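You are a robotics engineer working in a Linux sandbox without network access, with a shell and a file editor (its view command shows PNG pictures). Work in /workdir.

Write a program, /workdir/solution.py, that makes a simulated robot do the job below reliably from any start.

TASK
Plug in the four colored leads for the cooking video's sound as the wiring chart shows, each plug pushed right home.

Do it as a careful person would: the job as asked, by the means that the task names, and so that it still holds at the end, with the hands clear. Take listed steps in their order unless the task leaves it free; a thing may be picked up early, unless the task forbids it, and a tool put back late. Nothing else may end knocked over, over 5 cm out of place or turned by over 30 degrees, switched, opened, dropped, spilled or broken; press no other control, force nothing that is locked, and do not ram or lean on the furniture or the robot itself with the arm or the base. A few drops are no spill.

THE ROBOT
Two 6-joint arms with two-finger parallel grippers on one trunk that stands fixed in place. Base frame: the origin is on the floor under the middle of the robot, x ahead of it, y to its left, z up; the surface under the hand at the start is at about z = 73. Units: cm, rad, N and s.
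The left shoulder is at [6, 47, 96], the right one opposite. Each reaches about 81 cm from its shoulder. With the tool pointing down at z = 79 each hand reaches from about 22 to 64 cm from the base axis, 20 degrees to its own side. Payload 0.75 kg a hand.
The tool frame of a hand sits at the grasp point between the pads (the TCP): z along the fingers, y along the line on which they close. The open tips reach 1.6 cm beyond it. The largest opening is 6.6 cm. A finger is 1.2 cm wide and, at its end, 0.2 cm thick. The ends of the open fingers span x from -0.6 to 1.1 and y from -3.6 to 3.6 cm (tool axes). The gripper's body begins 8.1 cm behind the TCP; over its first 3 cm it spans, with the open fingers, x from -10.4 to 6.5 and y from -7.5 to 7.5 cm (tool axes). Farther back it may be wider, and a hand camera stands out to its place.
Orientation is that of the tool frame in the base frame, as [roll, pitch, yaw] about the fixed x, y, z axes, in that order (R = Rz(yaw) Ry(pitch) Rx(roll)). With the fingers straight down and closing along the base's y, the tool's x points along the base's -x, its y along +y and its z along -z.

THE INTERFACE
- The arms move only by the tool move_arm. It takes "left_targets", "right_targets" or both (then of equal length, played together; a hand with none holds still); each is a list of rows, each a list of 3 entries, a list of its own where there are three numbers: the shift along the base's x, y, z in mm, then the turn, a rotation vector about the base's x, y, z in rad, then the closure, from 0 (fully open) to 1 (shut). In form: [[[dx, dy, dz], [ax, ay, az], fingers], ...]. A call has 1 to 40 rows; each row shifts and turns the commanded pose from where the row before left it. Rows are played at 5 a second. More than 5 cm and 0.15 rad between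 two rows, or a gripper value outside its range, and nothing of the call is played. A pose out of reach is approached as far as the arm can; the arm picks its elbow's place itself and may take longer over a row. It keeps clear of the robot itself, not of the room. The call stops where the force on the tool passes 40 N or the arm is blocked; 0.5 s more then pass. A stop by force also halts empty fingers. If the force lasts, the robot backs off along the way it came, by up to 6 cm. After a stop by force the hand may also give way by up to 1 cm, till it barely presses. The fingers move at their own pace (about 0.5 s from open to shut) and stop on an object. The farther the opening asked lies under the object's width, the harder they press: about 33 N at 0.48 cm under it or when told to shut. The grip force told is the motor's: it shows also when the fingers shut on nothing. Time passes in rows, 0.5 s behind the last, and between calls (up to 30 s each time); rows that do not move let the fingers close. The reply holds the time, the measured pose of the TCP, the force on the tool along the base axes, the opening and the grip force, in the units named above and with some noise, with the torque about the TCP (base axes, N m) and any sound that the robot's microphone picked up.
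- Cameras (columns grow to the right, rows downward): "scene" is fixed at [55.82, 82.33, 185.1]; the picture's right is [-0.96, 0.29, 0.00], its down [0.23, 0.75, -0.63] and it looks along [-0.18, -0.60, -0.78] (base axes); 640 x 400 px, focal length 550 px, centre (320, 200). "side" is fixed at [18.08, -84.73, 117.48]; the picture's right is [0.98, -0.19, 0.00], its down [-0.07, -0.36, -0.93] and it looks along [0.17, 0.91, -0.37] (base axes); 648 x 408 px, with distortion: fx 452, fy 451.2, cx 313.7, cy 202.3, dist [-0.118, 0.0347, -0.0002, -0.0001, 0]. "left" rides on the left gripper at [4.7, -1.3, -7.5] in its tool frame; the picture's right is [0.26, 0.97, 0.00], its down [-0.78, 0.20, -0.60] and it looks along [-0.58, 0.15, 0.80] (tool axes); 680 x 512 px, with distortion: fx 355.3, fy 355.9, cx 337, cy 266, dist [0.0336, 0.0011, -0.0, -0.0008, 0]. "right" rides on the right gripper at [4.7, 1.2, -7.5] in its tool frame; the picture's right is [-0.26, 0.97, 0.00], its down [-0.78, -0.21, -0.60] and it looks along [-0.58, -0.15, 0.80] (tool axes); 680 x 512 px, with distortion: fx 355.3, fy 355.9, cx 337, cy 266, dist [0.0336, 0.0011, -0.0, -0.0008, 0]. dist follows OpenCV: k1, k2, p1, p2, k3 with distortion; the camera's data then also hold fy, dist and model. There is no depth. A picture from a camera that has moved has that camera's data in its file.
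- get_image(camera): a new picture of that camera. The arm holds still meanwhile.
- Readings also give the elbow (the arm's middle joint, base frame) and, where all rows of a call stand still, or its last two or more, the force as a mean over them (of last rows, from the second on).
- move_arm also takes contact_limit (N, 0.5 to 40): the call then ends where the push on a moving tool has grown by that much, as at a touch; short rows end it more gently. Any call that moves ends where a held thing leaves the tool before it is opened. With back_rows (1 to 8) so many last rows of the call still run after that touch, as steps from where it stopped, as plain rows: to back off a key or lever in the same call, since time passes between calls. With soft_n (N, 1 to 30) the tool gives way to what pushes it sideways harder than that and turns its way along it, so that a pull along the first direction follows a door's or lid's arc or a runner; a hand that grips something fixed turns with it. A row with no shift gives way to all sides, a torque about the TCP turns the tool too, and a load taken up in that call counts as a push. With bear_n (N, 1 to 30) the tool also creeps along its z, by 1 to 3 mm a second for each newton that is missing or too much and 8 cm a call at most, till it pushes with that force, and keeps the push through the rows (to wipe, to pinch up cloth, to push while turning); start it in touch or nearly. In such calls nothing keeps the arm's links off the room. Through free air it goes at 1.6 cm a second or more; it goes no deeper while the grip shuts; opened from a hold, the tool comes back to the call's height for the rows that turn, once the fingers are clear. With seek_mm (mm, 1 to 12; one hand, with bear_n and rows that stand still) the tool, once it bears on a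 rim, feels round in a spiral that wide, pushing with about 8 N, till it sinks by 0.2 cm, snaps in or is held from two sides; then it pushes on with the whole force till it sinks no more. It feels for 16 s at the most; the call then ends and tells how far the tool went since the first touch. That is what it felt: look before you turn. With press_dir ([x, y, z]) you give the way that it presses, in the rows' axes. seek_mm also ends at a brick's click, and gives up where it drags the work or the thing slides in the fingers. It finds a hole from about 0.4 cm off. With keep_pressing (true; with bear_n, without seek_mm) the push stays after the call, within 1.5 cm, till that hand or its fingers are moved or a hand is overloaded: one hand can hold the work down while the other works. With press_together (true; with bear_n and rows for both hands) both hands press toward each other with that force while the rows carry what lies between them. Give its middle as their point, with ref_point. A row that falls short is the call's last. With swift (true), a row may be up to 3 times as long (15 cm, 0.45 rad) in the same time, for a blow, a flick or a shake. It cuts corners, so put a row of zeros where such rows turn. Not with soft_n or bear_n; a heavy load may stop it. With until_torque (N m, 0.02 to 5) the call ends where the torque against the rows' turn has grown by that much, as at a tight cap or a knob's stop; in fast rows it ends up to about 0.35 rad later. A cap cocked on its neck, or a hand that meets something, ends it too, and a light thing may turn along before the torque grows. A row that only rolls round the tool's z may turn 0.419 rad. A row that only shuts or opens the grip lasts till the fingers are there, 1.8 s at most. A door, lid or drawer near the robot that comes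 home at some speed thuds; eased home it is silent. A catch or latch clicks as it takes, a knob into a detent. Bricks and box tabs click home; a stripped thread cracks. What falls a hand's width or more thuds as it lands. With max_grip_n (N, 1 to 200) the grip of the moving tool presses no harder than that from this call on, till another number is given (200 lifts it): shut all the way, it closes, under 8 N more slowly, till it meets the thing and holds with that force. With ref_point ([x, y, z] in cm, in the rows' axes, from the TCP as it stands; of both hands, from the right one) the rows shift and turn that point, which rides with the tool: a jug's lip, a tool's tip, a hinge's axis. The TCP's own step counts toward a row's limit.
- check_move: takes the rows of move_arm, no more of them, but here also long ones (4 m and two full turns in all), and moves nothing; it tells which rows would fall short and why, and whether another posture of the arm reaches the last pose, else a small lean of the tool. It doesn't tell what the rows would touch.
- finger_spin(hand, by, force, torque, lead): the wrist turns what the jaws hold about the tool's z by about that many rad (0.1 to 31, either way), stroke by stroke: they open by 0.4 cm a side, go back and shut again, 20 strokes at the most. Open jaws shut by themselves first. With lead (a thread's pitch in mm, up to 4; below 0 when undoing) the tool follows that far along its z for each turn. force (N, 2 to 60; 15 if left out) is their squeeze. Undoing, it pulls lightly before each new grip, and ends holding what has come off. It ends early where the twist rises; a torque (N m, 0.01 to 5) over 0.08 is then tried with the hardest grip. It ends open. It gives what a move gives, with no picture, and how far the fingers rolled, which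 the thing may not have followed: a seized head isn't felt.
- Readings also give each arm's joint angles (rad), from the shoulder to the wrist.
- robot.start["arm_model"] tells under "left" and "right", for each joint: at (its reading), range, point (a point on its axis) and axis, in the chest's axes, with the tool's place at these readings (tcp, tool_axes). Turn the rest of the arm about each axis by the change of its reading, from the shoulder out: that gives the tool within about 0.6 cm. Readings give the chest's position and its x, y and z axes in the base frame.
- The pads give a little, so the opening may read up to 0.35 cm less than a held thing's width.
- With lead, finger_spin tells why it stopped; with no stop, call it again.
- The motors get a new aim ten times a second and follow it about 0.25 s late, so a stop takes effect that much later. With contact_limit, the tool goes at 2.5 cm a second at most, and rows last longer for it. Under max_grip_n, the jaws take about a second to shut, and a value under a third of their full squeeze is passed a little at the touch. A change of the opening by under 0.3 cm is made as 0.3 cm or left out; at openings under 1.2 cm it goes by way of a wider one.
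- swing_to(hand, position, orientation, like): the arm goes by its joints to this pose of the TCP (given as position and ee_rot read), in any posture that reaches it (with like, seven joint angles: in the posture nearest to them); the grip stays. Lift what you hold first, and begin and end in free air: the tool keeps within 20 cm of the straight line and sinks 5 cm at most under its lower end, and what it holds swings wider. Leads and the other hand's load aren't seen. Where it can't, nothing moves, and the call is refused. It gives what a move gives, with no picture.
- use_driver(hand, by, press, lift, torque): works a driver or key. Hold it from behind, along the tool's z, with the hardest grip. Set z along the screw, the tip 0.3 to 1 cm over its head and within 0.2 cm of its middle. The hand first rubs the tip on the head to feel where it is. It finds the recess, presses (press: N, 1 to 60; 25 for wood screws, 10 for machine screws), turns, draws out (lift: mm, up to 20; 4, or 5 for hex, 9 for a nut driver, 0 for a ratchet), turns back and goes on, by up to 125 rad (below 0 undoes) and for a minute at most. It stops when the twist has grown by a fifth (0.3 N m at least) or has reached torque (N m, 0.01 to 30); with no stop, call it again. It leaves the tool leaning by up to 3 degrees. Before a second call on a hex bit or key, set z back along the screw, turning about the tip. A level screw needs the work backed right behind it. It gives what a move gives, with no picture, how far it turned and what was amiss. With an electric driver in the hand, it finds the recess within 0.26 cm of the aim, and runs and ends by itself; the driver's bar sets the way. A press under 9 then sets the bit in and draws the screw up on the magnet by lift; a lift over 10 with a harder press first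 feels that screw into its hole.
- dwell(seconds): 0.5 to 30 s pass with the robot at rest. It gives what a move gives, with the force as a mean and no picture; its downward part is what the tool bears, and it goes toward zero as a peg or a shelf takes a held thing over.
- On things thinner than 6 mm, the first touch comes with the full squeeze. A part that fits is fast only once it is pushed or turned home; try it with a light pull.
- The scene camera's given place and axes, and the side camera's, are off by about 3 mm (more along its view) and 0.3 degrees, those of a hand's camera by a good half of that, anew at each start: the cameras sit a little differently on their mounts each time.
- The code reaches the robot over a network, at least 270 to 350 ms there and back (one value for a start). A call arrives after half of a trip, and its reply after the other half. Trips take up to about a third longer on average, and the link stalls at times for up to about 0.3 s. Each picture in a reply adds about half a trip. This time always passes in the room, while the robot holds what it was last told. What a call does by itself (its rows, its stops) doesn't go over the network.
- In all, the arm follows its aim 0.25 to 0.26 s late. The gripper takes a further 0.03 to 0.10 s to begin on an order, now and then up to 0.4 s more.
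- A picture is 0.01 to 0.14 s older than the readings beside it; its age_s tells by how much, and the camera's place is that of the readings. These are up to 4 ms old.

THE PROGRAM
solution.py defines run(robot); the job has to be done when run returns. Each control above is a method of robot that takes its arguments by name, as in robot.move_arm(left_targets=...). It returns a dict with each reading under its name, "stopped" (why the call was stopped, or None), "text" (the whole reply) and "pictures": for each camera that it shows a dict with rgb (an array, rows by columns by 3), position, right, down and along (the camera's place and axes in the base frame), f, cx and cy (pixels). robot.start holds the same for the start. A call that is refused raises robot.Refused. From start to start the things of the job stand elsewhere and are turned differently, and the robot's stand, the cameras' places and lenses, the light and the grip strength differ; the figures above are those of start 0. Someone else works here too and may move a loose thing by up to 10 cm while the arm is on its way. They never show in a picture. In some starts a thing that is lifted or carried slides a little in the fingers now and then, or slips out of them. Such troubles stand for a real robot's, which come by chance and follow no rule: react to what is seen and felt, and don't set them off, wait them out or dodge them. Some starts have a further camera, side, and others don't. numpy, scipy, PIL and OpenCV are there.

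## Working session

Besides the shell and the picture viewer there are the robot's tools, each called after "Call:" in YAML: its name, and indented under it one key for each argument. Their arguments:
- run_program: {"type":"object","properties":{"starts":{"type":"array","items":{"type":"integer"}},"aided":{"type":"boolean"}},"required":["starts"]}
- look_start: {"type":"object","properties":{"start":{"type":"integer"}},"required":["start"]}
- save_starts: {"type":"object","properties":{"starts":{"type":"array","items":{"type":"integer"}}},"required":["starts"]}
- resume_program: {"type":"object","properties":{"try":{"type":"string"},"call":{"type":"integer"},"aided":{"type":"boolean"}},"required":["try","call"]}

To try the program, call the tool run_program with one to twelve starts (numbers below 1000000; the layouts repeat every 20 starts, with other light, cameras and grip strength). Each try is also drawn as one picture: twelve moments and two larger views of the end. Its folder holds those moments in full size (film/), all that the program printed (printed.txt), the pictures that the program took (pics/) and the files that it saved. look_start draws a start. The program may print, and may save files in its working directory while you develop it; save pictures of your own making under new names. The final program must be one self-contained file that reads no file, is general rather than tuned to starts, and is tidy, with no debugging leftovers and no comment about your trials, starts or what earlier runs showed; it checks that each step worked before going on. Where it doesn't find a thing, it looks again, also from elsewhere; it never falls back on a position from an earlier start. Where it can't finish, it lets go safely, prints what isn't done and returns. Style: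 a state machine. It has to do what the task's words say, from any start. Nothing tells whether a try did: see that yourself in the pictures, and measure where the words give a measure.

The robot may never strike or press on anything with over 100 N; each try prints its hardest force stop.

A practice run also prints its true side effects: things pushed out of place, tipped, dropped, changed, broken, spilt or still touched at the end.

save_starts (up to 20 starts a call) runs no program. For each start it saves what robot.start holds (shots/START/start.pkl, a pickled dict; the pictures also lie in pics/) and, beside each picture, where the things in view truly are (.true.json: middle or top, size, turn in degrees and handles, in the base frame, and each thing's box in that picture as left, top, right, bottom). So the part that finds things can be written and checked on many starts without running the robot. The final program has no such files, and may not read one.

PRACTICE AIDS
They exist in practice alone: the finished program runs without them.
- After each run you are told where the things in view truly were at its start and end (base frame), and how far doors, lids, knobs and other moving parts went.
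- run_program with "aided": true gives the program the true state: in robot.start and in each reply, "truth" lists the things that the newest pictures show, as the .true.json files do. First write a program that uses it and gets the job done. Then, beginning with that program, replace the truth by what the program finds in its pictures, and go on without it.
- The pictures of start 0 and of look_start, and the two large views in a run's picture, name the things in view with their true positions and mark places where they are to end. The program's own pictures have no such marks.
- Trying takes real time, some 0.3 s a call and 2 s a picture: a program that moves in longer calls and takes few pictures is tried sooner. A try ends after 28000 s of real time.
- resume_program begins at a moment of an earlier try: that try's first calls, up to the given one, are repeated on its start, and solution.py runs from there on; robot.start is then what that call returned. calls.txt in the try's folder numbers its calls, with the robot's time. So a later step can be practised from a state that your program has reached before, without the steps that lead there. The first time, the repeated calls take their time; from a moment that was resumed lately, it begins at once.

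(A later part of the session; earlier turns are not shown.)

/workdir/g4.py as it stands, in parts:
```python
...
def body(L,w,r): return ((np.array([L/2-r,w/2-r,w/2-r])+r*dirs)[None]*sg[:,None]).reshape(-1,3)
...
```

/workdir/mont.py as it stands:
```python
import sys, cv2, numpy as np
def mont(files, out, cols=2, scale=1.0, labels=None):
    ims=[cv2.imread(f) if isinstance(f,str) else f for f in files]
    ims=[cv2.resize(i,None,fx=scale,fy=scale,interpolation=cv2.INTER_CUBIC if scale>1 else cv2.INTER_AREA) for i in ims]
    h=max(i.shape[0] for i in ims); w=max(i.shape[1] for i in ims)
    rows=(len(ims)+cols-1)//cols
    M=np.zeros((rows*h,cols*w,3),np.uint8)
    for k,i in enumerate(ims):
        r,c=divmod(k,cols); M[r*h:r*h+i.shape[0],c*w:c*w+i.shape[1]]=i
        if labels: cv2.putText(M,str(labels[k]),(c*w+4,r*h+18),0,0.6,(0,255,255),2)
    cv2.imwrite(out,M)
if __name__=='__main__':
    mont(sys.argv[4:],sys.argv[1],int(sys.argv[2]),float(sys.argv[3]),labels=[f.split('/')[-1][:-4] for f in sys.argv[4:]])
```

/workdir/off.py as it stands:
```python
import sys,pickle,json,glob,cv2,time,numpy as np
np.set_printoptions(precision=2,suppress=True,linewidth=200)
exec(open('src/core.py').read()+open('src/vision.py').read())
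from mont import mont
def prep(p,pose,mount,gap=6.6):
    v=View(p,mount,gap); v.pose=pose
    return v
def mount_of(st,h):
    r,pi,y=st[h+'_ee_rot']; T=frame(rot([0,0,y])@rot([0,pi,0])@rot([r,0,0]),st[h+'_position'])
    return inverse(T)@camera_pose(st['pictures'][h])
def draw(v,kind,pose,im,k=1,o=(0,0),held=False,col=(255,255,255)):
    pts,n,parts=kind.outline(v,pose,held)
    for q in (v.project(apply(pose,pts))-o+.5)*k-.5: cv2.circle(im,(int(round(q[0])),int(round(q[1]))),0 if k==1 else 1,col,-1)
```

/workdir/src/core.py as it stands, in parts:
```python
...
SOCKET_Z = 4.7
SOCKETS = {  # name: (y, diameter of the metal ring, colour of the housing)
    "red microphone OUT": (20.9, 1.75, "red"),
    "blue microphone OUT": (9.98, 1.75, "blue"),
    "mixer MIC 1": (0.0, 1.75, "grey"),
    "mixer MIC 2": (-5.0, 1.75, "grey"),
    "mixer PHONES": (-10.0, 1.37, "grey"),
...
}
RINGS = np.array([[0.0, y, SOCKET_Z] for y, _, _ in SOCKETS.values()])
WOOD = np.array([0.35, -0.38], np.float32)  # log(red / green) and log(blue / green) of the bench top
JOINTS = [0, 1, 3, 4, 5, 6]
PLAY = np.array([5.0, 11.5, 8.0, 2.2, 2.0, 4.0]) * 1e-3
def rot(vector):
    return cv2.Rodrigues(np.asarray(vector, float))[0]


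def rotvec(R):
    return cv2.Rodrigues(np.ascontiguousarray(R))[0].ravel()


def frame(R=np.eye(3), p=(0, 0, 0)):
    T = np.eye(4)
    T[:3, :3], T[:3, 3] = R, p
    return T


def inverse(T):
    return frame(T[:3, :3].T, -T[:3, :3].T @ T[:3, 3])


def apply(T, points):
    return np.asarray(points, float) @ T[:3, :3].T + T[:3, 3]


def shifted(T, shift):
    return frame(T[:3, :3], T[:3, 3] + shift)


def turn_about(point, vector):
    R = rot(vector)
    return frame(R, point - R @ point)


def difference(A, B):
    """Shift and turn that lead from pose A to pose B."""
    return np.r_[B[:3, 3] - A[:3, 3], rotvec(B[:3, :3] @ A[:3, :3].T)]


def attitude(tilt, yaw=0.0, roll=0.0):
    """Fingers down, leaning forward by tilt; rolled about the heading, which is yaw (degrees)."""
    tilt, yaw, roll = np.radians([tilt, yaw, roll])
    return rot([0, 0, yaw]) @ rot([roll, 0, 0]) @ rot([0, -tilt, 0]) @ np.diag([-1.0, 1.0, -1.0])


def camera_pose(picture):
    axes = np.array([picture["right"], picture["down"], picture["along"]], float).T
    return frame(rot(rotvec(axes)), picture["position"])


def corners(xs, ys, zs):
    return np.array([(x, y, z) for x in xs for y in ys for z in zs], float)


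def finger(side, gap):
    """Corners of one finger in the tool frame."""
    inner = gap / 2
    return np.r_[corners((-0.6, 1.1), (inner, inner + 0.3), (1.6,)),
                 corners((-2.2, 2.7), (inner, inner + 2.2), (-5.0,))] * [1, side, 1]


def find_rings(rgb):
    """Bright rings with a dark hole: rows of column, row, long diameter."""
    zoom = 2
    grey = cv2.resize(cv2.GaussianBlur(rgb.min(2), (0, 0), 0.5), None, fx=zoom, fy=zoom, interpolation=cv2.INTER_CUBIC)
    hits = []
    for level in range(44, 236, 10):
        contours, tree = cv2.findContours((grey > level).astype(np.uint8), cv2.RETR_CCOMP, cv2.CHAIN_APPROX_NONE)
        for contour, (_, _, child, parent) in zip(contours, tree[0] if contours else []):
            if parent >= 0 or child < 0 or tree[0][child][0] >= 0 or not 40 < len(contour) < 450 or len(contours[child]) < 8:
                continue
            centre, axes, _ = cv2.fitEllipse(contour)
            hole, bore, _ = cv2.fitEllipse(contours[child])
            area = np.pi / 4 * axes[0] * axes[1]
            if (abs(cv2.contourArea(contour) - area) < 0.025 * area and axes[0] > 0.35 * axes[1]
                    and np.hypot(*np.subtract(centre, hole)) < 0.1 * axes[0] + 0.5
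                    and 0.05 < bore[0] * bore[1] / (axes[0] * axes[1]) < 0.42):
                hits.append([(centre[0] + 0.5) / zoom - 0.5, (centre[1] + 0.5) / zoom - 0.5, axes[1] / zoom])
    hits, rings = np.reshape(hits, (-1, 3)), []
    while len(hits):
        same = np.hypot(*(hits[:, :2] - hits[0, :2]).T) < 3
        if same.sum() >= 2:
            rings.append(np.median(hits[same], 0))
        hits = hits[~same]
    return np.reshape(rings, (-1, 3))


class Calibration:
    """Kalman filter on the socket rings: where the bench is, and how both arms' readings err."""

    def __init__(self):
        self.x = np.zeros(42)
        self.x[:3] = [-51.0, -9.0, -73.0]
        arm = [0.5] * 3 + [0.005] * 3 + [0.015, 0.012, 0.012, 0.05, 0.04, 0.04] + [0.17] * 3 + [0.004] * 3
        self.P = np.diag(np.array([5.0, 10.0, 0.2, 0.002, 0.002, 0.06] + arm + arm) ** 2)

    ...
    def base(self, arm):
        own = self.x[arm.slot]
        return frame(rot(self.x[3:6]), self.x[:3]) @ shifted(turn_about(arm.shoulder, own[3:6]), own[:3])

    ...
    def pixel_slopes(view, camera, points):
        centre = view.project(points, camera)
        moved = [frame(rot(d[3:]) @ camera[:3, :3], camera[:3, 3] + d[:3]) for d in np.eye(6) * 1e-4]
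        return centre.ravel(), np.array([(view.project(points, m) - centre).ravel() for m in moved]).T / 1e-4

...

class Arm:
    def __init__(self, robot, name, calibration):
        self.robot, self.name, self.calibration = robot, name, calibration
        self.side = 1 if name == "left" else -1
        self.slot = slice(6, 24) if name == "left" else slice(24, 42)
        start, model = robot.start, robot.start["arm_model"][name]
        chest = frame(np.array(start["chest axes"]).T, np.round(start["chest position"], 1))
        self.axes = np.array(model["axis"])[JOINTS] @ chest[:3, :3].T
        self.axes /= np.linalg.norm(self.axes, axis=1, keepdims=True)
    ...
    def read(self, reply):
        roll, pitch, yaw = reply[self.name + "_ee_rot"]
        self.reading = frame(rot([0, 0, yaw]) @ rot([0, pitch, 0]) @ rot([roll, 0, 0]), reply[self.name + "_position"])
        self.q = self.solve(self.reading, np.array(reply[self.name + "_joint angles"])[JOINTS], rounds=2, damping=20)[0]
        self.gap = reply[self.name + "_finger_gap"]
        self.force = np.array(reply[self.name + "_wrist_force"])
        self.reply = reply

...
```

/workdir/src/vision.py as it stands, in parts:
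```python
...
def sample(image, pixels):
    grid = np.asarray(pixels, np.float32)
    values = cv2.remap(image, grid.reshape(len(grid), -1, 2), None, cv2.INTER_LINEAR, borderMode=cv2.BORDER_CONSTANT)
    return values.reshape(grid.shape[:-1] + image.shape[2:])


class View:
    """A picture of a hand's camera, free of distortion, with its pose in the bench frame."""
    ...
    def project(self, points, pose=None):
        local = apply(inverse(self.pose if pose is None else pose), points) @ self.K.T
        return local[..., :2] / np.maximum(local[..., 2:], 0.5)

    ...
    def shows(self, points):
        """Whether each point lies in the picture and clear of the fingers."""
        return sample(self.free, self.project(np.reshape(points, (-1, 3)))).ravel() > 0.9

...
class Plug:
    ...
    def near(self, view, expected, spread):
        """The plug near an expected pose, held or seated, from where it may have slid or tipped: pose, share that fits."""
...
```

```bash
cd /workdir && python3 - <<'E'
s=open('src/core.py').read()
s=s.replace("hits.append([(centre[0] + 0.5) / zoom - 0.5, (centre[1] + 0.5) / zoom - 0.5, axes[1] / zoom])","hits.append([*(np.add(centre, 0.5) / zoom - 0.5), np.sqrt(axes[0] * axes[1]) / zoom, bore_share])")
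s=s.replace("            area = np.pi / 4 * axes[0] * axes[1]\n","            area, bore_share = np.pi / 4 * axes[0] * axes[1], bore[0] * bore[1] / (axes[0] * axes[1])\n")
s=s.replace("and 0.05 < bore[0] * bore[1] / (axes[0] * axes[1]) < 0.42):","and 0.03 < bore_share < 0.42):")
s=s.replace("np.reshape(hits, (-1, 3))","np.reshape(hits, (-1, 4))").replace("np.reshape(rings, (-1, 3))","np.reshape(rings, (-1, 4))")
open('src/core.py','w').write(s)
E
cat > t4.py <<'E'
from off import *
log=pickle.load(open('runs/003_start0/log.pkl','rb'))[1:]; C,R=pickle.load(open('true0.pkl','rb'))
st=pickle.load(open('shots/0/start.pkl','rb'))
O=np.array([52.67,14,73.]); D=np.array([s[1] for s in SOCKETS.values()])
good=[];bad=[];miss=0
for i,r in enumerate(log):
    h=[k for k in r['pictures'] if k in('left','right')][0]
    v=prep(r['pictures'][h],frame(R[i],C[i]-O),mount_of(st,h))
    rings=find_rings(v.rgb); pr=v.project(RINGS)
    a=v.project(RINGS+[0,.01,0])-pr; b=v.project(RINGS+[0,0,.01])-pr
    size=D*np.sqrt(abs(a[:,0]*b[:,1]-a[:,1]*b[:,0]))*100
    seen=set()
    for g in rings:
        d=np.linalg.norm(pr-g[:2],axis=1); j=d.argmin()
        (good if d[j]<3 else bad).append((g[2]/size[j],g[3],d[j]/size[j],j,g[2]))
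        if d[j]<3: seen.add(j)
    m=[j for j in range(10) if j not in seen and v.shows(RINGS[j]+corners([0],[-1,1],[-1,1])).all()]
    if m: print(i,'missed',m,size[m])
good=np.array(good);bad=np.array(bad)
print(len(good),np.percentile(good,[0,5,50,95,100],axis=0)); print(len(bad)); print(bad[(bad[:,2]<3)][:,[0,1]].T); print(np.sort(bad[:,1]))
n=[]
for s in range(20):
    d=pickle.load(open(f'shots/{s}/start.pkl','rb'))
    n.append([np.round(find_rings(prep(d['pictures'][h],np.eye(4),mount_of(d,h)).rgb)[:,3],2).tolist() for h in('left','right')])
print(n)
E
python3 t4.py
```

```text
104 [[ 0.94  0.14  0.01  0.   10.57]
 [ 0.96  0.14  0.02  0.   11.1 ]
 [ 0.98  0.22  0.02  5.   17.85]
 [ 1.    0.27  0.04  9.   30.54]
 [ 1.01  0.29  0.07  9.   35.16]]
106
[[0.58 0.57 0.58 0.56 0.56 0.56 0.56 0.56 0.57 0.56 0.58 0.57 0.55 0.59 0.97 0.55 0.72 0.72 0.7  0.72 0.71 0.71 0.54 0.69 0.69 0.62 0.63 0.71 0.55 0.71 0.56 0.54 0.73 0.54 0.68 0.6 ]
 [0.35 0.37 0.35 0.39 0.35 0.36 0.35 0.37 0.33 0.36 0.34 0.34 0.35 0.34 0.23 0.36 0.35 0.34 0.34 0.34 0.37 0.33 0.35 0.35 0.35 0.37 0.36 0.35 0.36 0.34 0.36 0.37 0.33 0.38 0.36 0.37]]
[0.23 0.29 0.3  0.31 0.31 0.32 0.32 0.32 0.32 0.32 0.32 0.32 0.33 0.33 0.33 0.33 0.33 0.33 0.33 0.33 0.33 0.33 0.33 0.33 0.33 0.33 0.34 0.34 0.34 0.34 0.34 0.34 0.34 0.34 0.34 0.34 0.34 0.34 0.34
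 0.34 0.34 0.34 0.34 0.34 0.34 0.35 0.35 0.35 0.35 0.35 0.35 0.35 0.35 0.35 0.35 0.35 0.35 0.35 0.35 0.35 0.35 0.35 0.35 0.35 0.36 0.36 0.36 0.36 0.36 0.36 0.36 0.36 0.36 0.36 0.36 0.36 0.36 0.36
 0.36 0.36 0.36 0.36 0.36 0.36 0.36 0.37 0.37 0.37 0.37 0.37 0.37 0.37 0.37 0.37 0.37 0.37 0.37 0.37 0.37 0.37 0.38 0.38 0.38 0.38 0.39 0.39]
[[[0.17, 0.21, 0.22, 0.21, 0.15, 0.37, 0.36], [0.14, 0.14, 0.25, 0.15, 0.35, 0.35]], [[0.19, 0.18, 0.2, 0.36], [0.24, 0.17, 0.18, 0.34, 0.38]], [[0.24, 0.27, 0.26, 0.24, 0.39], [0.15, 0.1, 0.13, 0.12, 0.15, 0.36]], [[0.15, 0.17, 0.2, 0.22, 0.36], [0.17, 0.15, 0.13, 0.33]], [[0.17, 0.19, 0.13, 0.08, 0.35, 0.33, 0.34], [0.14, 0.23, 0.16, 0.35]], [[0.17, 0.2, 0.22, 0.38], [0.35]], [[0.17, 0.17, 0.2, 0.14], [0.14, 0.13, 0.11, 0.34, 0.38]], [[0.15, 0.17, 0.18, 0.16, 0.37], [0.17, 0.14, 0.15, 0.27, 0.15, 0.36]], [[0.19, 0.2, 0.2, 0.19, 0.36], [0.18, 0.14, 0.23, 0.16, 0.33, 0.32]], [[0.2, 0.24, 0.22, 0.37, 0.35], [0.2, 0.13, 0.11, 0.14, 0.14, 0.36, 0.36, 0.36]], [[0.26, 0.27, 0.27, 0.37], [0.21, 0.14, 0.15, 0.23, 0.35, 0.38]], [[0.17, 0.16, 0.2, 0.35], [0.14, 0.13, 0.14, 0.34, 0.32]], [[0.17, 0.2, 0.17, 0.16, 0.11, 0.38, 0.37], [0.13, 0.13, 0.24, 0.33, 0.34]], [[0.22, 0.22, 0.25, 0.25, 0.34], [0.15, 0.13, 0.1, 0.27, 0.34]], [[0.17, 0.19, 0.22, 0.35, 0.35], [0.17, 0.15, 0.14, 0.25, 0.35, 0.36]], [[0.19, 0.22, 0.23, 0.36, 0.39], [0.33, 0.36]], [[0.14, 0.18, 0.19, 0.2, 0.35], [0.17, 0.16, 0.16, 0.17, 0.27, 0.18, 0.37]], [[0.19, 0.17, 0.18, 0.17, 0.33], [0.11, 0.12, 0.13, 0.34]], [[0.18, 0.2, 0.22, 0.36, 0.38], [0.13, 0.12, 0.11, 0.12, 0.35]], [[0.2, 0.24, 0.23, 0.18, 0.16, 0.36, 0.37, 0.39], [0.19, 0.12, 0.12, 0.13, 0.35]]]
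```

```bash
cd /workdir && python3 - <<'E'
s=open('src/core.py').read()
a=s.index('def find_rings'); b=s.index('class Calibration'); c=s.index('class Arm:')
rings=s[a:b]; cal=s[b:c]; arm=s[c:]
open('src/core.py','w').write(s[:a].rstrip()+'\n')
rings=rings.replace('rows of column, row, long diameter.','rows of column, row, mean diameter.').replace("if same.sum() >= 2:\n            rings.append(np.median(hits[same], 0))","if same.sum() >= 2 and np.median(hits[same, 3]) < 0.32:\n            rings.append(np.median(hits[same, :3], 0))").replace("np.reshape(rings, (-1, 4))","np.reshape(rings, (-1, 3))")
cal=cal.rstrip()+'''

    def observe(self, arm, view):
        """Tell which ring is which, learn from them, and correct the view's pose.  Gives the sockets seen."""
        rings = find_rings(view.rgb)
        housings = [housing_colour(view, ring) for ring in rings]
        _, camera, G = self.poses(arm, view.q)
        expected, C = self.pixel_slopes(view, camera, RINGS)
        doubt = C @ (G @ self.P @ G.T + self.JITTER) @ C.T + np.eye(len(C))
        pairs = []
        for i, j in np.ndindex(len(rings), len(RINGS)):
            rows = slice(2 * j, 2 * j + 2)
            off = rings[i, :2] - expected[rows]
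            if off @ np.linalg.solve(doubt[rows, rows], off) < 40:
                pairs.append((i, j))

        def judge(chosen):
            seen, named = np.array(chosen).T
            misfit, x, P, camera = self.solve(arm, view.q, view, RINGS[named], rings[seen, :2])
            centres = view.project(RINGS[named], camera)
            spans = np.stack([view.project(RINGS[named] + d, camera) - centres for d in np.eye(3)[1:] * 0.01], 1)
            sizes = np.sqrt(np.abs(np.linalg.det(spans))) * 100 * RING_WIDTHS[named]
            odd = sum(housings[i] != HOUSINGS[j] for i, j in chosen) + 2 * np.sum(np.abs(rings[seen, 2] / sizes - 1) > 0.17)
            return 12 * (len(chosen) - odd) - misfit / 2, dict(chosen), x, P, camera

        readings = []
        for seed in pairs:
            if any(reading[1].get(seed[0]) == seed[1] for reading in readings):
                continue
            reading = judge([seed])
            untried = list(pairs) if reading[0] > -6 else []
            while True:
                centres = view.project(RINGS, reading[4])
                misses = {(i, j): np.linalg.norm(rings[i, :2] - centres[j]) / rings[i, 2] for i, j in untried
                          if i not in reading[1] and j not in reading[1].values()}
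                if min(misses.values(), default=9) > 1.5:
                    break
                pair = min(misses, key=misses.get)
                untried.remove(pair)
                reading = max(reading, judge([*reading[1].items(), pair]), key=lambda r: r[0])
            readings.append(reading)
        readings.sort(key=lambda r: -r[0])
        if not readings:
            return []
        score, names, x, P, camera = readings[0]
        rivals = [r[0] for r in readings if any(names.get(i, j) != j for i, j in r[1].items())]
        lost = np.trace(doubt) / len(doubt) > 400
        if score < max(rivals + [0]) + 4 or (lost and len(names) < 2):
            return []
        self.x, self.P = x, P
        view.tool, view.pose = self.poses(arm, view.q)[0], camera
        self.last = (round(score, 1), [round(float(np.linalg.norm(rings[i, :2] - expected[2 * j:2 * j + 2])), 1) for i, j in names.items()])
        return [list(SOCKETS)[j] for j in names.values()]


'''
rings=rings.rstrip()+'''


def housing_colour(view, ring):
    angles = np.arange(12) * np.pi / 6
    around = ring[:2] + 0.85 * ring[2] * np.c_[np.cos(angles), np.sin(angles)]
    return next((colour for colour in ("red", "blue", "orange") if np.median(sample(view.margins[colour], around)) > 0), "grey")


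'''
open('src/calib.py','w').write('\n\n'+rings+cal.rstrip()+'\n')
s=open('src/core.py').read()
s=s.replace("WOOD =","RING_WIDTHS = np.array([width for _, width, _ in SOCKETS.values()])\nHOUSINGS = [colour for _, _, colour in SOCKETS.values()]\nWOOD =")
s=s.replace("RINGS = np.array([[0.0","""WIRING = {
    "red": ("red microphone OUT", "mixer MIC 1"),
    "blue": ("blue microphone OUT", "mixer MIC 2"),
    "green": ("mixer LINE", "monitor AUDIO"),
    "yellow": ("mixer POWER", "battery 12 V"),
}
RINGS = np.array([[0.0""")
open('src/core.py','w').write(s)
E
cat > src/arm.py <<'E'


def lattice(*spans, step=1.5):
    return corners(*[np.linspace(low, high, int(np.ceil((high - low) / step)) + 1) for low, high in spans])


FINGERS = np.concatenate([finger(side, 3.0)[:4] * (1 - t) + finger(side, 3.0)[4:] * t
                          for side in (1, -1) for t in np.linspace(0, 1, 6)])
HAND = np.r_[lattice((-2.2, 2.7), (-3.8, 3.8), (-8, -5.5)),  # finger roots
             lattice((-2.5, 2.7), (-7.5, 7.5), (-11, -8.1)),  # rail
             lattice((-10.4, -3), (-2.5, 2.5), (-14, -9)),  # bracket
             lattice((3.5, 6.5), (-2.5, 2.5), (-9.5, -7)),  # camera
             lattice((-3, 3), (-3, 3), (-20, -11), step=3)]  # wrist
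FIXTURES = np.array([
    [(0, -47, 0), (10, 24.2, 7.7)],  # housings
    [(-1.2, -48, 0), (10, 25, 1.5)],  # board
    [(3.2, -14.2, 0), (5.5, 0, 9.3)],  # knobs
    [(1.4, 19.2, 0), (4.8, 22.6, 19.2)],  # red microphone
    [(1.4, 8.3, 0), (4.8, 11.7, 19.2)],  # blue microphone
    [(4.5, -37, 0), (8, -26.5, 14.2)],  # monitor's screen
    [(11, -90, 0), (30, 30, 35)],  # charts
    [(-25.2, -90, 0), (-5, -58.5, 10.6)],  # what stands beyond the board's right end
])


def clearance(points, boxes):
    outside = np.maximum(boxes[:, None, 0] - points, points - boxes[:, None, 1])
    return np.min(np.linalg.norm(np.maximum(outside, 0), axis=2) + np.minimum(outside.max(2), 0))


def between(start, goals, step, turn=0.1):
    """Poses along straight lines from start through the goals."""
    poses = []
    for goal in goals:
        d = difference(start, goal)
        n = int(max(1, np.ceil(np.linalg.norm(d[:3]) / step), np.ceil(np.linalg.norm(d[3:]) / turn)))
        poses += [frame(rot(k * d[3:]) @ start[:3, :3], start[:3, 3] + k * d[:3]) for k in np.arange(1, n + 1) / n]
        start = goal
    return poses


class Setback(Exception):
    """A step did not work out."""


class Arm:
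    """One arm, commanded by true poses of its tool in the bench frame."""

    def __init__(self, robot, name, calibration):
        self.robot, self.name, self.calibration = robot, name, calibration
        self.side = 1 if name == "left" else -1
        self.slot = slice(6, 24) if name == "left" else slice(24, 42)
        start, model = robot.start, robot.start["arm_model"][name]
        chest = frame(np.array(start["chest axes"]).T, np.round(start["chest position"], 1))
        self.axes = np.array(model["axis"])[JOINTS] @ chest[:3, :3].T
        self.axes /= np.linalg.norm(self.axes, axis=1, keepdims=True)
        self.points = apply(chest, np.array(model["point"])[JOINTS])
        self.home = chest @ frame(rot(rotvec(np.array(model["tool_axes"]).T)), model["tcp"])
        self.at = np.array(model["at"])[JOINTS]
        self.range = np.array(model["range"])[JOINTS]
        self.shoulder = self.points[1]
        self.slack = np.zeros(6)
        self.closure = 0.0
        self.centre = 0.0
        self.read(start)
        self.mount = inverse(self.reading) @ camera_pose(start["pictures"][name])

    def forward(self, q, base=np.eye(4)):
        T, axes, points = base, [], []
        for axis, point, angle in zip(self.axes, self.points, q - self.at):
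            axes.append(T[:3, :3] @ axis)
            points.append(apply(T, point))
            T = T @ turn_about(point, axis * angle)
        return T @ self.home, np.array(axes), np.array(points)

    def solve(self, goal, q, base=np.eye(4), rounds=20, damping=0.02):
        """Joint angles near q for this pose, and what is left of the way (cm)."""
        scale = np.array([1, 1, 1, 15, 15, 15.0])
        for _ in range(rounds):
            T, axes, points = self.forward(q, base)
            error = difference(T, goal) * scale
            if np.linalg.norm(error) < 0.003:
                break
            J = np.r_[np.cross(axes, T[:3, 3] - points).T, axes.T] * scale[:, None]
            step = np.linalg.solve(J.T @ J + damping * np.eye(6), J.T @ error)
            q = np.clip(q + step * min(1, 0.4 / (np.abs(step).max() + 1e-9)), *self.range.T)
        return q, np.linalg.norm(error)

    def joints_for(self, goal, q):
        """Joint readings at which the tool truly has this pose in the bench frame."""
        offsets = self.calibration.x[self.slot][6:12]
        q, miss = self.solve(goal, q + offsets, self.calibration.base(self))
        return q - offsets, miss

    def strain(self, poses, boxes=FIXTURES, q=np.array([0.8, 0.4, 1.7, 0.0, 0.9, 0.8])):
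        """How near these poses come to the arm's limits or the boxes: 0 if far, infinite if too near."""
        rooms = [min(clearance(apply(pose, HAND), boxes), clearance(apply(pose, FINGERS), boxes) + 1.2) for pose in poses]
        if min(rooms) < 0.7:
            return np.inf
        worst = 0.0
        for pose, room in zip(poses, rooms):
            q, miss = self.joints_for(pose, q)
            margins = np.array([(room - 0.7) / 1.5, (q[2] - 0.5) / 0.5, (q[4] - 0.2) / 0.3,
                                (np.minimum(q - self.range[:, 0], self.range[:, 1] - q).min() - 0.08) / 0.3])
            if miss > 0.05 or margins.min() < 0:
                return np.inf
            worst = max(worst, np.sum(np.maximum(1 - margins, 0) ** 2))
        return worst

    def read(self, reply):
        roll, pitch, yaw = reply[self.name + "_ee_rot"]
        self.reading = frame(rot([0, 0, yaw]) @ rot([0, pitch, 0]) @ rot([roll, 0, 0]), reply[self.name + "_position"])
        self.q = self.solve(self.reading, np.array(reply[self.name + "_joint angles"])[JOINTS], rounds=2, damping=20)[0]
        self.gap = reply[self.name + "_finger_gap"]
        self.force = np.array(reply[self.name + "_wrist_force"])

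    @property
    def pose(self):
        return self.calibration.poses(self, self.q)[0]

    def play(self, rows, **options):
        reply = self.robot.move_arm(**{self.name + "_targets": rows}, **options)
        self.read(reply)
        if reply["stopped"]:
            self.slack = np.zeros(6)
        return reply

    def still(self, count):
        return [[[0, 0, 0], [0, 0, 0], self.closure]] * count

    def move(self, *goals, step=3.0):
        """Straight through the given poses; each joint is aimed ahead by its friction play."""
        path = [self.q]
        for pose in between(self.pose, goals, step):
            path.append(self.joints_for(pose, path[-1])[0])
        slack, rows = self.slack, []
        aim = self.forward(self.q + slack)[0]
        for before, after in zip(path, path[1:]):
            slack = np.where(np.abs(after - before) > 4e-4, PLAY * np.sign(after - before), slack)
            following = self.forward(after + slack)[0]
            d, aim = difference(aim, following), following
            rows.append([list(d[:3] * 10), list(d[3:]), self.closure])
        for k in range(0, len(rows), 39):
            stopped = self.play(rows[k:k + 39] + self.still(1))["stopped"]
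            if stopped:
                raise Setback(stopped)
        self.slack = np.where(np.abs(self.q - path[0]) > 0.002, slack, np.clip(path[-1] + slack - self.q, -PLAY, PLAY))
        if np.linalg.norm(difference(self.pose, goals[-1])[:3]) > 2:
            self.slack = np.zeros(6)
            raise Setback("the arm did not get to its goal")

    def settle(self, goal, tolerance, tries=4):
        for _ in range(tries):
            d = difference(self.pose, goal)
            if np.linalg.norm(d[:3]) < tolerance and np.linalg.norm(d[3:]) < 0.015:
                break
            self.move(goal)

    def travel(self, goal, height, boxes=FIXTURES):
        """To the goal by way of at least this height, with a detour where the straight way is tight."""
        start, routes = self.pose, []
        for rise, back in [(0, 0), (0, 3), (4, 0), (4, 4), (0, 7), (10, 0), (10, 7), (16, 10)]:
            ups = [shifted(end, [0, 0, max(0, height + rise - end[2, 3])]) for end in (start, goal)]
            route = [ups[0], shifted(ups[0], [-back * (start[0, 3] > -14), 0, 0]),
                     shifted(ups[1], [-back * (goal[0, 3] > -14), 0, 0]), ups[1], goal]
            poses = [pose for pose in between(start, route, 3, 0.2) if np.abs(difference(start, pose)[:3]).max() > 1.5]
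            strain = self.strain(poses + [goal], boxes, self.q)
            routes.append((strain + 0.03 * (rise + back), route))
            if strain < self.strain([goal], boxes) + 0.4:
                break
        strain, route = min(routes, key=lambda r: r[0])
        if strain == np.inf:
            raise Setback("there is no free way to the goal")
        self.move(*[pose for before, pose in zip([start] + route, route) if pose is goal or not np.allclose(before, pose)])

    def open_to(self, gap):
        self.closure = float(np.clip(1 - gap / WIDEST, 0, 1))
        self.play(self.still(1))

    def look(self):
        picture = self.robot.get_image(camera=self.name)["pictures"][self.name]
        view = View(picture, self.mount, self.gap)
        view.q = self.solve(camera_pose(picture) @ inverse(self.mount), self.q, rounds=3, damping=20)[0]
        view.tool, view.pose, _ = self.calibration.poses(self, view.q)
        view.sockets = self.calibration.observe(self, view)
        return view
E
sed -i 's/^JOINTS = /WIDEST = 6.6\nJOINTS = /' src/core.py
cat > src/plan.py <<'E'


def heading(pose):
    return np.degrees(np.arctan2(pose[1, 0], pose[0, 0]))


def lying_at(plug, x, y, yaw):
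    return frame(rot([0, 0, np.radians(yaw)]), [x, y, plug.width / 2])


def at_socket(plug, socket, depth, roll=0.0):
    """The plug's pose in line with the socket, its tip so deep in it."""
    return frame(rot([np.radians(roll), 0, 0]), [depth - plug.tip[0], SOCKETS[socket][0], SOCKET_Z])


def grasp_pose(lying, tilt, along=-0.2, aside=0.0):
    """The tool's pose with its fingertips just over the bench on either side of the plug's body."""
    R = attitude(tilt, heading(lying))
    place = apply(lying, [along, aside, 0]) - R @ [0.1, 0, 1.1]
    return frame(R, [place[0], place[1], GRASP_HEIGHT + max(0, lying[2, 3] - 0.95)])


def pick_strain(arm, lying, tilt, boxes):
    grasp = grasp_pose(lying, tilt)
    return arm.strain([shifted(grasp, [0, 0, 5]), grasp], boxes)


def best_roll(arm, plug, socket, grip, boxes):
    """Strain and roll about the plug's axis of the easiest way to push it in with this grip."""
    ways = []
    for roll in (0, 12, -12, 24, -24, 36, -36):
        poses = [at_socket(plug, socket, depth, roll) @ inverse(grip) for depth in (-2.5, plug.pin)]
        ways.append((arm.strain(poses, boxes) + 0.4 * (roll / 30) ** 2, roll))
        if ways[-1][0] < 0.05 + 0.4 * (roll / 30) ** 2:
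            break
    return min(ways)


def insert_strains(arms, plug, socket, boxes):
    """For each arm and tilt with which the plug can be pushed into the socket, the strain of it."""
    lying, strains = lying_at(plug, 0, 0, 0), {}
    for arm in arms:
        for tilt in TILTS:
            strain = best_roll(arm, plug, socket, inverse(grasp_pose(lying, tilt)) @ lying, boxes)[0]
            if strain < np.inf:
                strains[arm, tilt] = strain + 0.3 * ((tilt - 29) / 15) ** 2
    return strains


def best_pick(lying, strains, boxes):
    """Strain, arm and tilt of the easiest way to take the plug straight from where it lies to its socket."""
    best = (np.inf, None, None)
    for (arm, tilt), strain in sorted(strains.items(), key=lambda item: item[1]):
        if strain < best[0]:
            best = min(best, (strain + pick_strain(arm, lying, tilt, boxes), arm, tilt), key=lambda way: way[0])
    return best


TILTS = (8, 15, 22, 29, 36)
GRASP_HEIGHT = 2.1
E
cat > t5.py <<'E'
import sys,pickle,json,glob,cv2,time,numpy as np
np.set_printoptions(precision=2,suppress=True,linewidth=200)
exec(''.join(open(f'src/{n}.py').read() for n in ('core','vision','calib','arm','plan')))
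class Rb: pass
for s in range(20):
    rb=Rb(); rb.start=pickle.load(open(f'shots/{s}/start.pkl','rb'))
    th={}
    for f in glob.glob(f'shots/{s}/pics/*.true.json'):
        for t in json.load(open(f))['things']: th[t['name'],tuple(t['centre'])]=t
    k=[t for t in th.values() if t['name']=='first mixer knob'][0]['centre']
    O=np.array([k[0]-4.33,k[1]+1.2,73.]); C=Calibration(); C.x[:3]=-O
    arms=[Arm(rb,h,C) for h in('left','right')]; out=[]; t0=time.time()
    for c,plug in PLUGS.items():
        ts=sorted([t for t in th.values() if t['name']==c+' plug'],key=lambda t:-t['centre'][1])
        for t,sock in zip(ts,WIRING[c]):
            yaw=t['yaw']+90; L=lying_at(plug,*(np.array(t['centre'])-O)[:2],yaw)@frame(p=[.5-plug.pin/2,0,0])
            S=insert_strains(arms,plug,sock,FIXTURES); b=best_pick(L,S,FIXTURES)
            if b[1] is None: out.append(f'NONE({len(S)},{t["centre"][0]:.0f},{t["centre"][1]:.0f},{yaw:.0f})'); continue
            r=best_roll(b[1],plug,sock,inverse(grasp_pose(L,b[2]))@L,FIXTURES)[1]
            out.append(f'{b[1].name[0]}{b[2]}/{r}:{b[0]:.1f}')
    print(s,O[:2],' '.join(out),round(time.time()-t0))
E
python3 t5.py
```

```text
0 [52.67 14.  ] l29/-36:0.8 l36/0:0.1 l36/24:0.3 l29/0:0.0 r29/12:0.3 r29/0:0.0 r29/0:0.0 r29/-12:0.1 2
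1 [52.67  4.  ] l29/-36:0.8 l29/-12:0.1 l29/24:1.0 r22/12:0.3 r15/0:0.3 r15/0:0.5 r8/0:0.6 r15/0:0.5 2
2 [52.67  9.  ] l29/-36:0.6 l29/0:0.0 l36/24:0.5 l29/-12:0.1 r22/12:0.5 r29/0:0.0 r36/0:0.1 r29/-12:0.5 2
3 [52.67  9.  ] l8/-36:1.3 l15/0:0.7 l36/24:0.3 r36/24:0.7 r15/12:0.3 r15/0:0.3 r8/0:0.7 r15/0:0.6 2
4 [47.67 14.  ] l29/-36:0.6 l29/0:0.0 l36/24:0.3 l29/0:0.0 r29/12:0.1 r29/0:0.0 r29/0:0.0 r29/-12:0.1 2
5 [47.67 -1.  ] l29/-36:0.8 l29/-12:0.1 l36/24:0.4 r29/0:0.0 r29/0:0.0 r29/-12:0.2 r36/0:0.6 r8/0:0.8 2
6 [52.67  9.  ] l36/-36:1.0 l36/0:0.1 l36/24:0.3 l29/-12:0.1 r22/12:0.1 r22/0:0.1 r29/0:0.1 r36/-12:0.3 2
7 [52.67  9.  ] l29/-36:0.6 l29/0:0.0 l36/24:0.3 l29/-12:0.2 r29/0:0.0 r29/0:0.0 r36/0:0.1 r36/-12:0.3 2
8 [52.67  9.  ] l36/-36:0.8 l36/0:0.1 l36/24:0.3 l29/-12:0.1 r29/0:0.0 r29/0:0.0 r36/0:0.1 r36/-12:0.5 2
9 [52.67  9.  ] l36/-36:1.0 l36/0:0.2 l36/24:0.3 l36/-12:0.7 r29/0:0.2 r29/0:0.0 r15/0:0.6 r15/0:0.5 2
10 [52.67  9.  ] l36/-36:0.8 l36/0:0.1 l36/24:0.3 l29/-12:0.4 r22/12:0.3 r15/0:0.3 r8/0:0.9 r8/0:0.9 2
11 [52.67 14.  ] l36/-36:0.7 l29/0:0.0 l36/24:0.3 l29/0:0.3 l36/-12:0.6 r29/0:0.0 r15/12:0.8 NONE(5,47,-37,35) 2
12 [52.67 14.  ] l8/-36:1.5 l36/0:0.6 l36/24:0.3 l29/0:0.0 r29/12:0.2 r29/0:0.0 r29/0:0.0 r36/-12:0.1 3
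13 [52.67  4.  ] l29/-36:0.7 l29/-12:0.1 l36/24:0.4 r29/12:0.2 r22/0:0.1 r15/0:0.3 r8/0:0.7 NONE(5,44,-48,8) 2
14 [52.67  9.  ] l36/-36:0.9 l36/0:0.1 l36/24:0.3 l29/-12:0.1 r22/12:0.3 r15/0:0.3 r36/0:0.7 r8/0:1.0 2
15 [47.67 -1.  ] l8/-36:1.3 l15/-12:0.7 l36/24:0.6 r29/0:0.0 r36/0:0.3 r8/0:0.7 r8/0:0.8 NONE(5,39,-53,-14) 2
16 [52.67 14.  ] l8/-36:1.4 l36/0:0.3 l36/24:0.3 l29/0:0.0 r29/12:0.3 r29/0:0.0 r29/0:0.0 r36/-12:0.1 2
17 [52.67  9.  ] l15/-36:1.3 l15/0:0.7 l36/24:0.3 l29/-12:0.3 r29/0:0.0 r29/0:0.0 r29/0:0.0 r29/-12:0.1 2
18 [52.67  9.  ] l29/-36:0.6 l29/0:0.0 l36/24:0.3 l36/-12:0.5 r29/0:0.0 r29/0:0.0 r8/0:0.8 r8/0:0.6 2
19 [52.67 19.  ] l29/-36:1.4 l36/0:0.2 l36/24:0.3 l29/0:0.0 l29/-12:0.2 r29/0:0.0 r22/12:0.8 r15/0:0.4 2
```

```bash
cd /workdir && python3 - <<'E'
import json,glob,numpy as np
for s in (0,11,13,15,19):
    th={}
    for f in glob.glob(f'shots/{s}/pics/*.true.json'):
        for t in json.load(open(f))['things']: th[t['name'],tuple(t['centre'])]=t
    k=[t for t in th.values() if t['name']=='first mixer knob'][0]['centre']
    O=np.array([k[0]-4.33,k[1]+1.2,73.])
    print(s,[(t['name'],np.round(np.array(t['centre'])-O,1).tolist(),t.get('size')) for t in th.values() if not any(w in t['name'] for w in('plug','lead','knob'))])
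E
python3 - <<'E'
import sys; sys.path.insert(0,'/workdir')
import os; os.chdir('/workdir')
from off import *
ims=[]
for s in (2,7,11,13):
    d=pickle.load(open(f'shots/{s}/start.pkl','rb'))
    ims.append(d['pictures']['scene']['rgb'][...,::-1])
mont(ims,'v/a.png',2,1,(2,7,11,13))
E
```

```text
0 []
11 []
13 []
15 []
19 []
```

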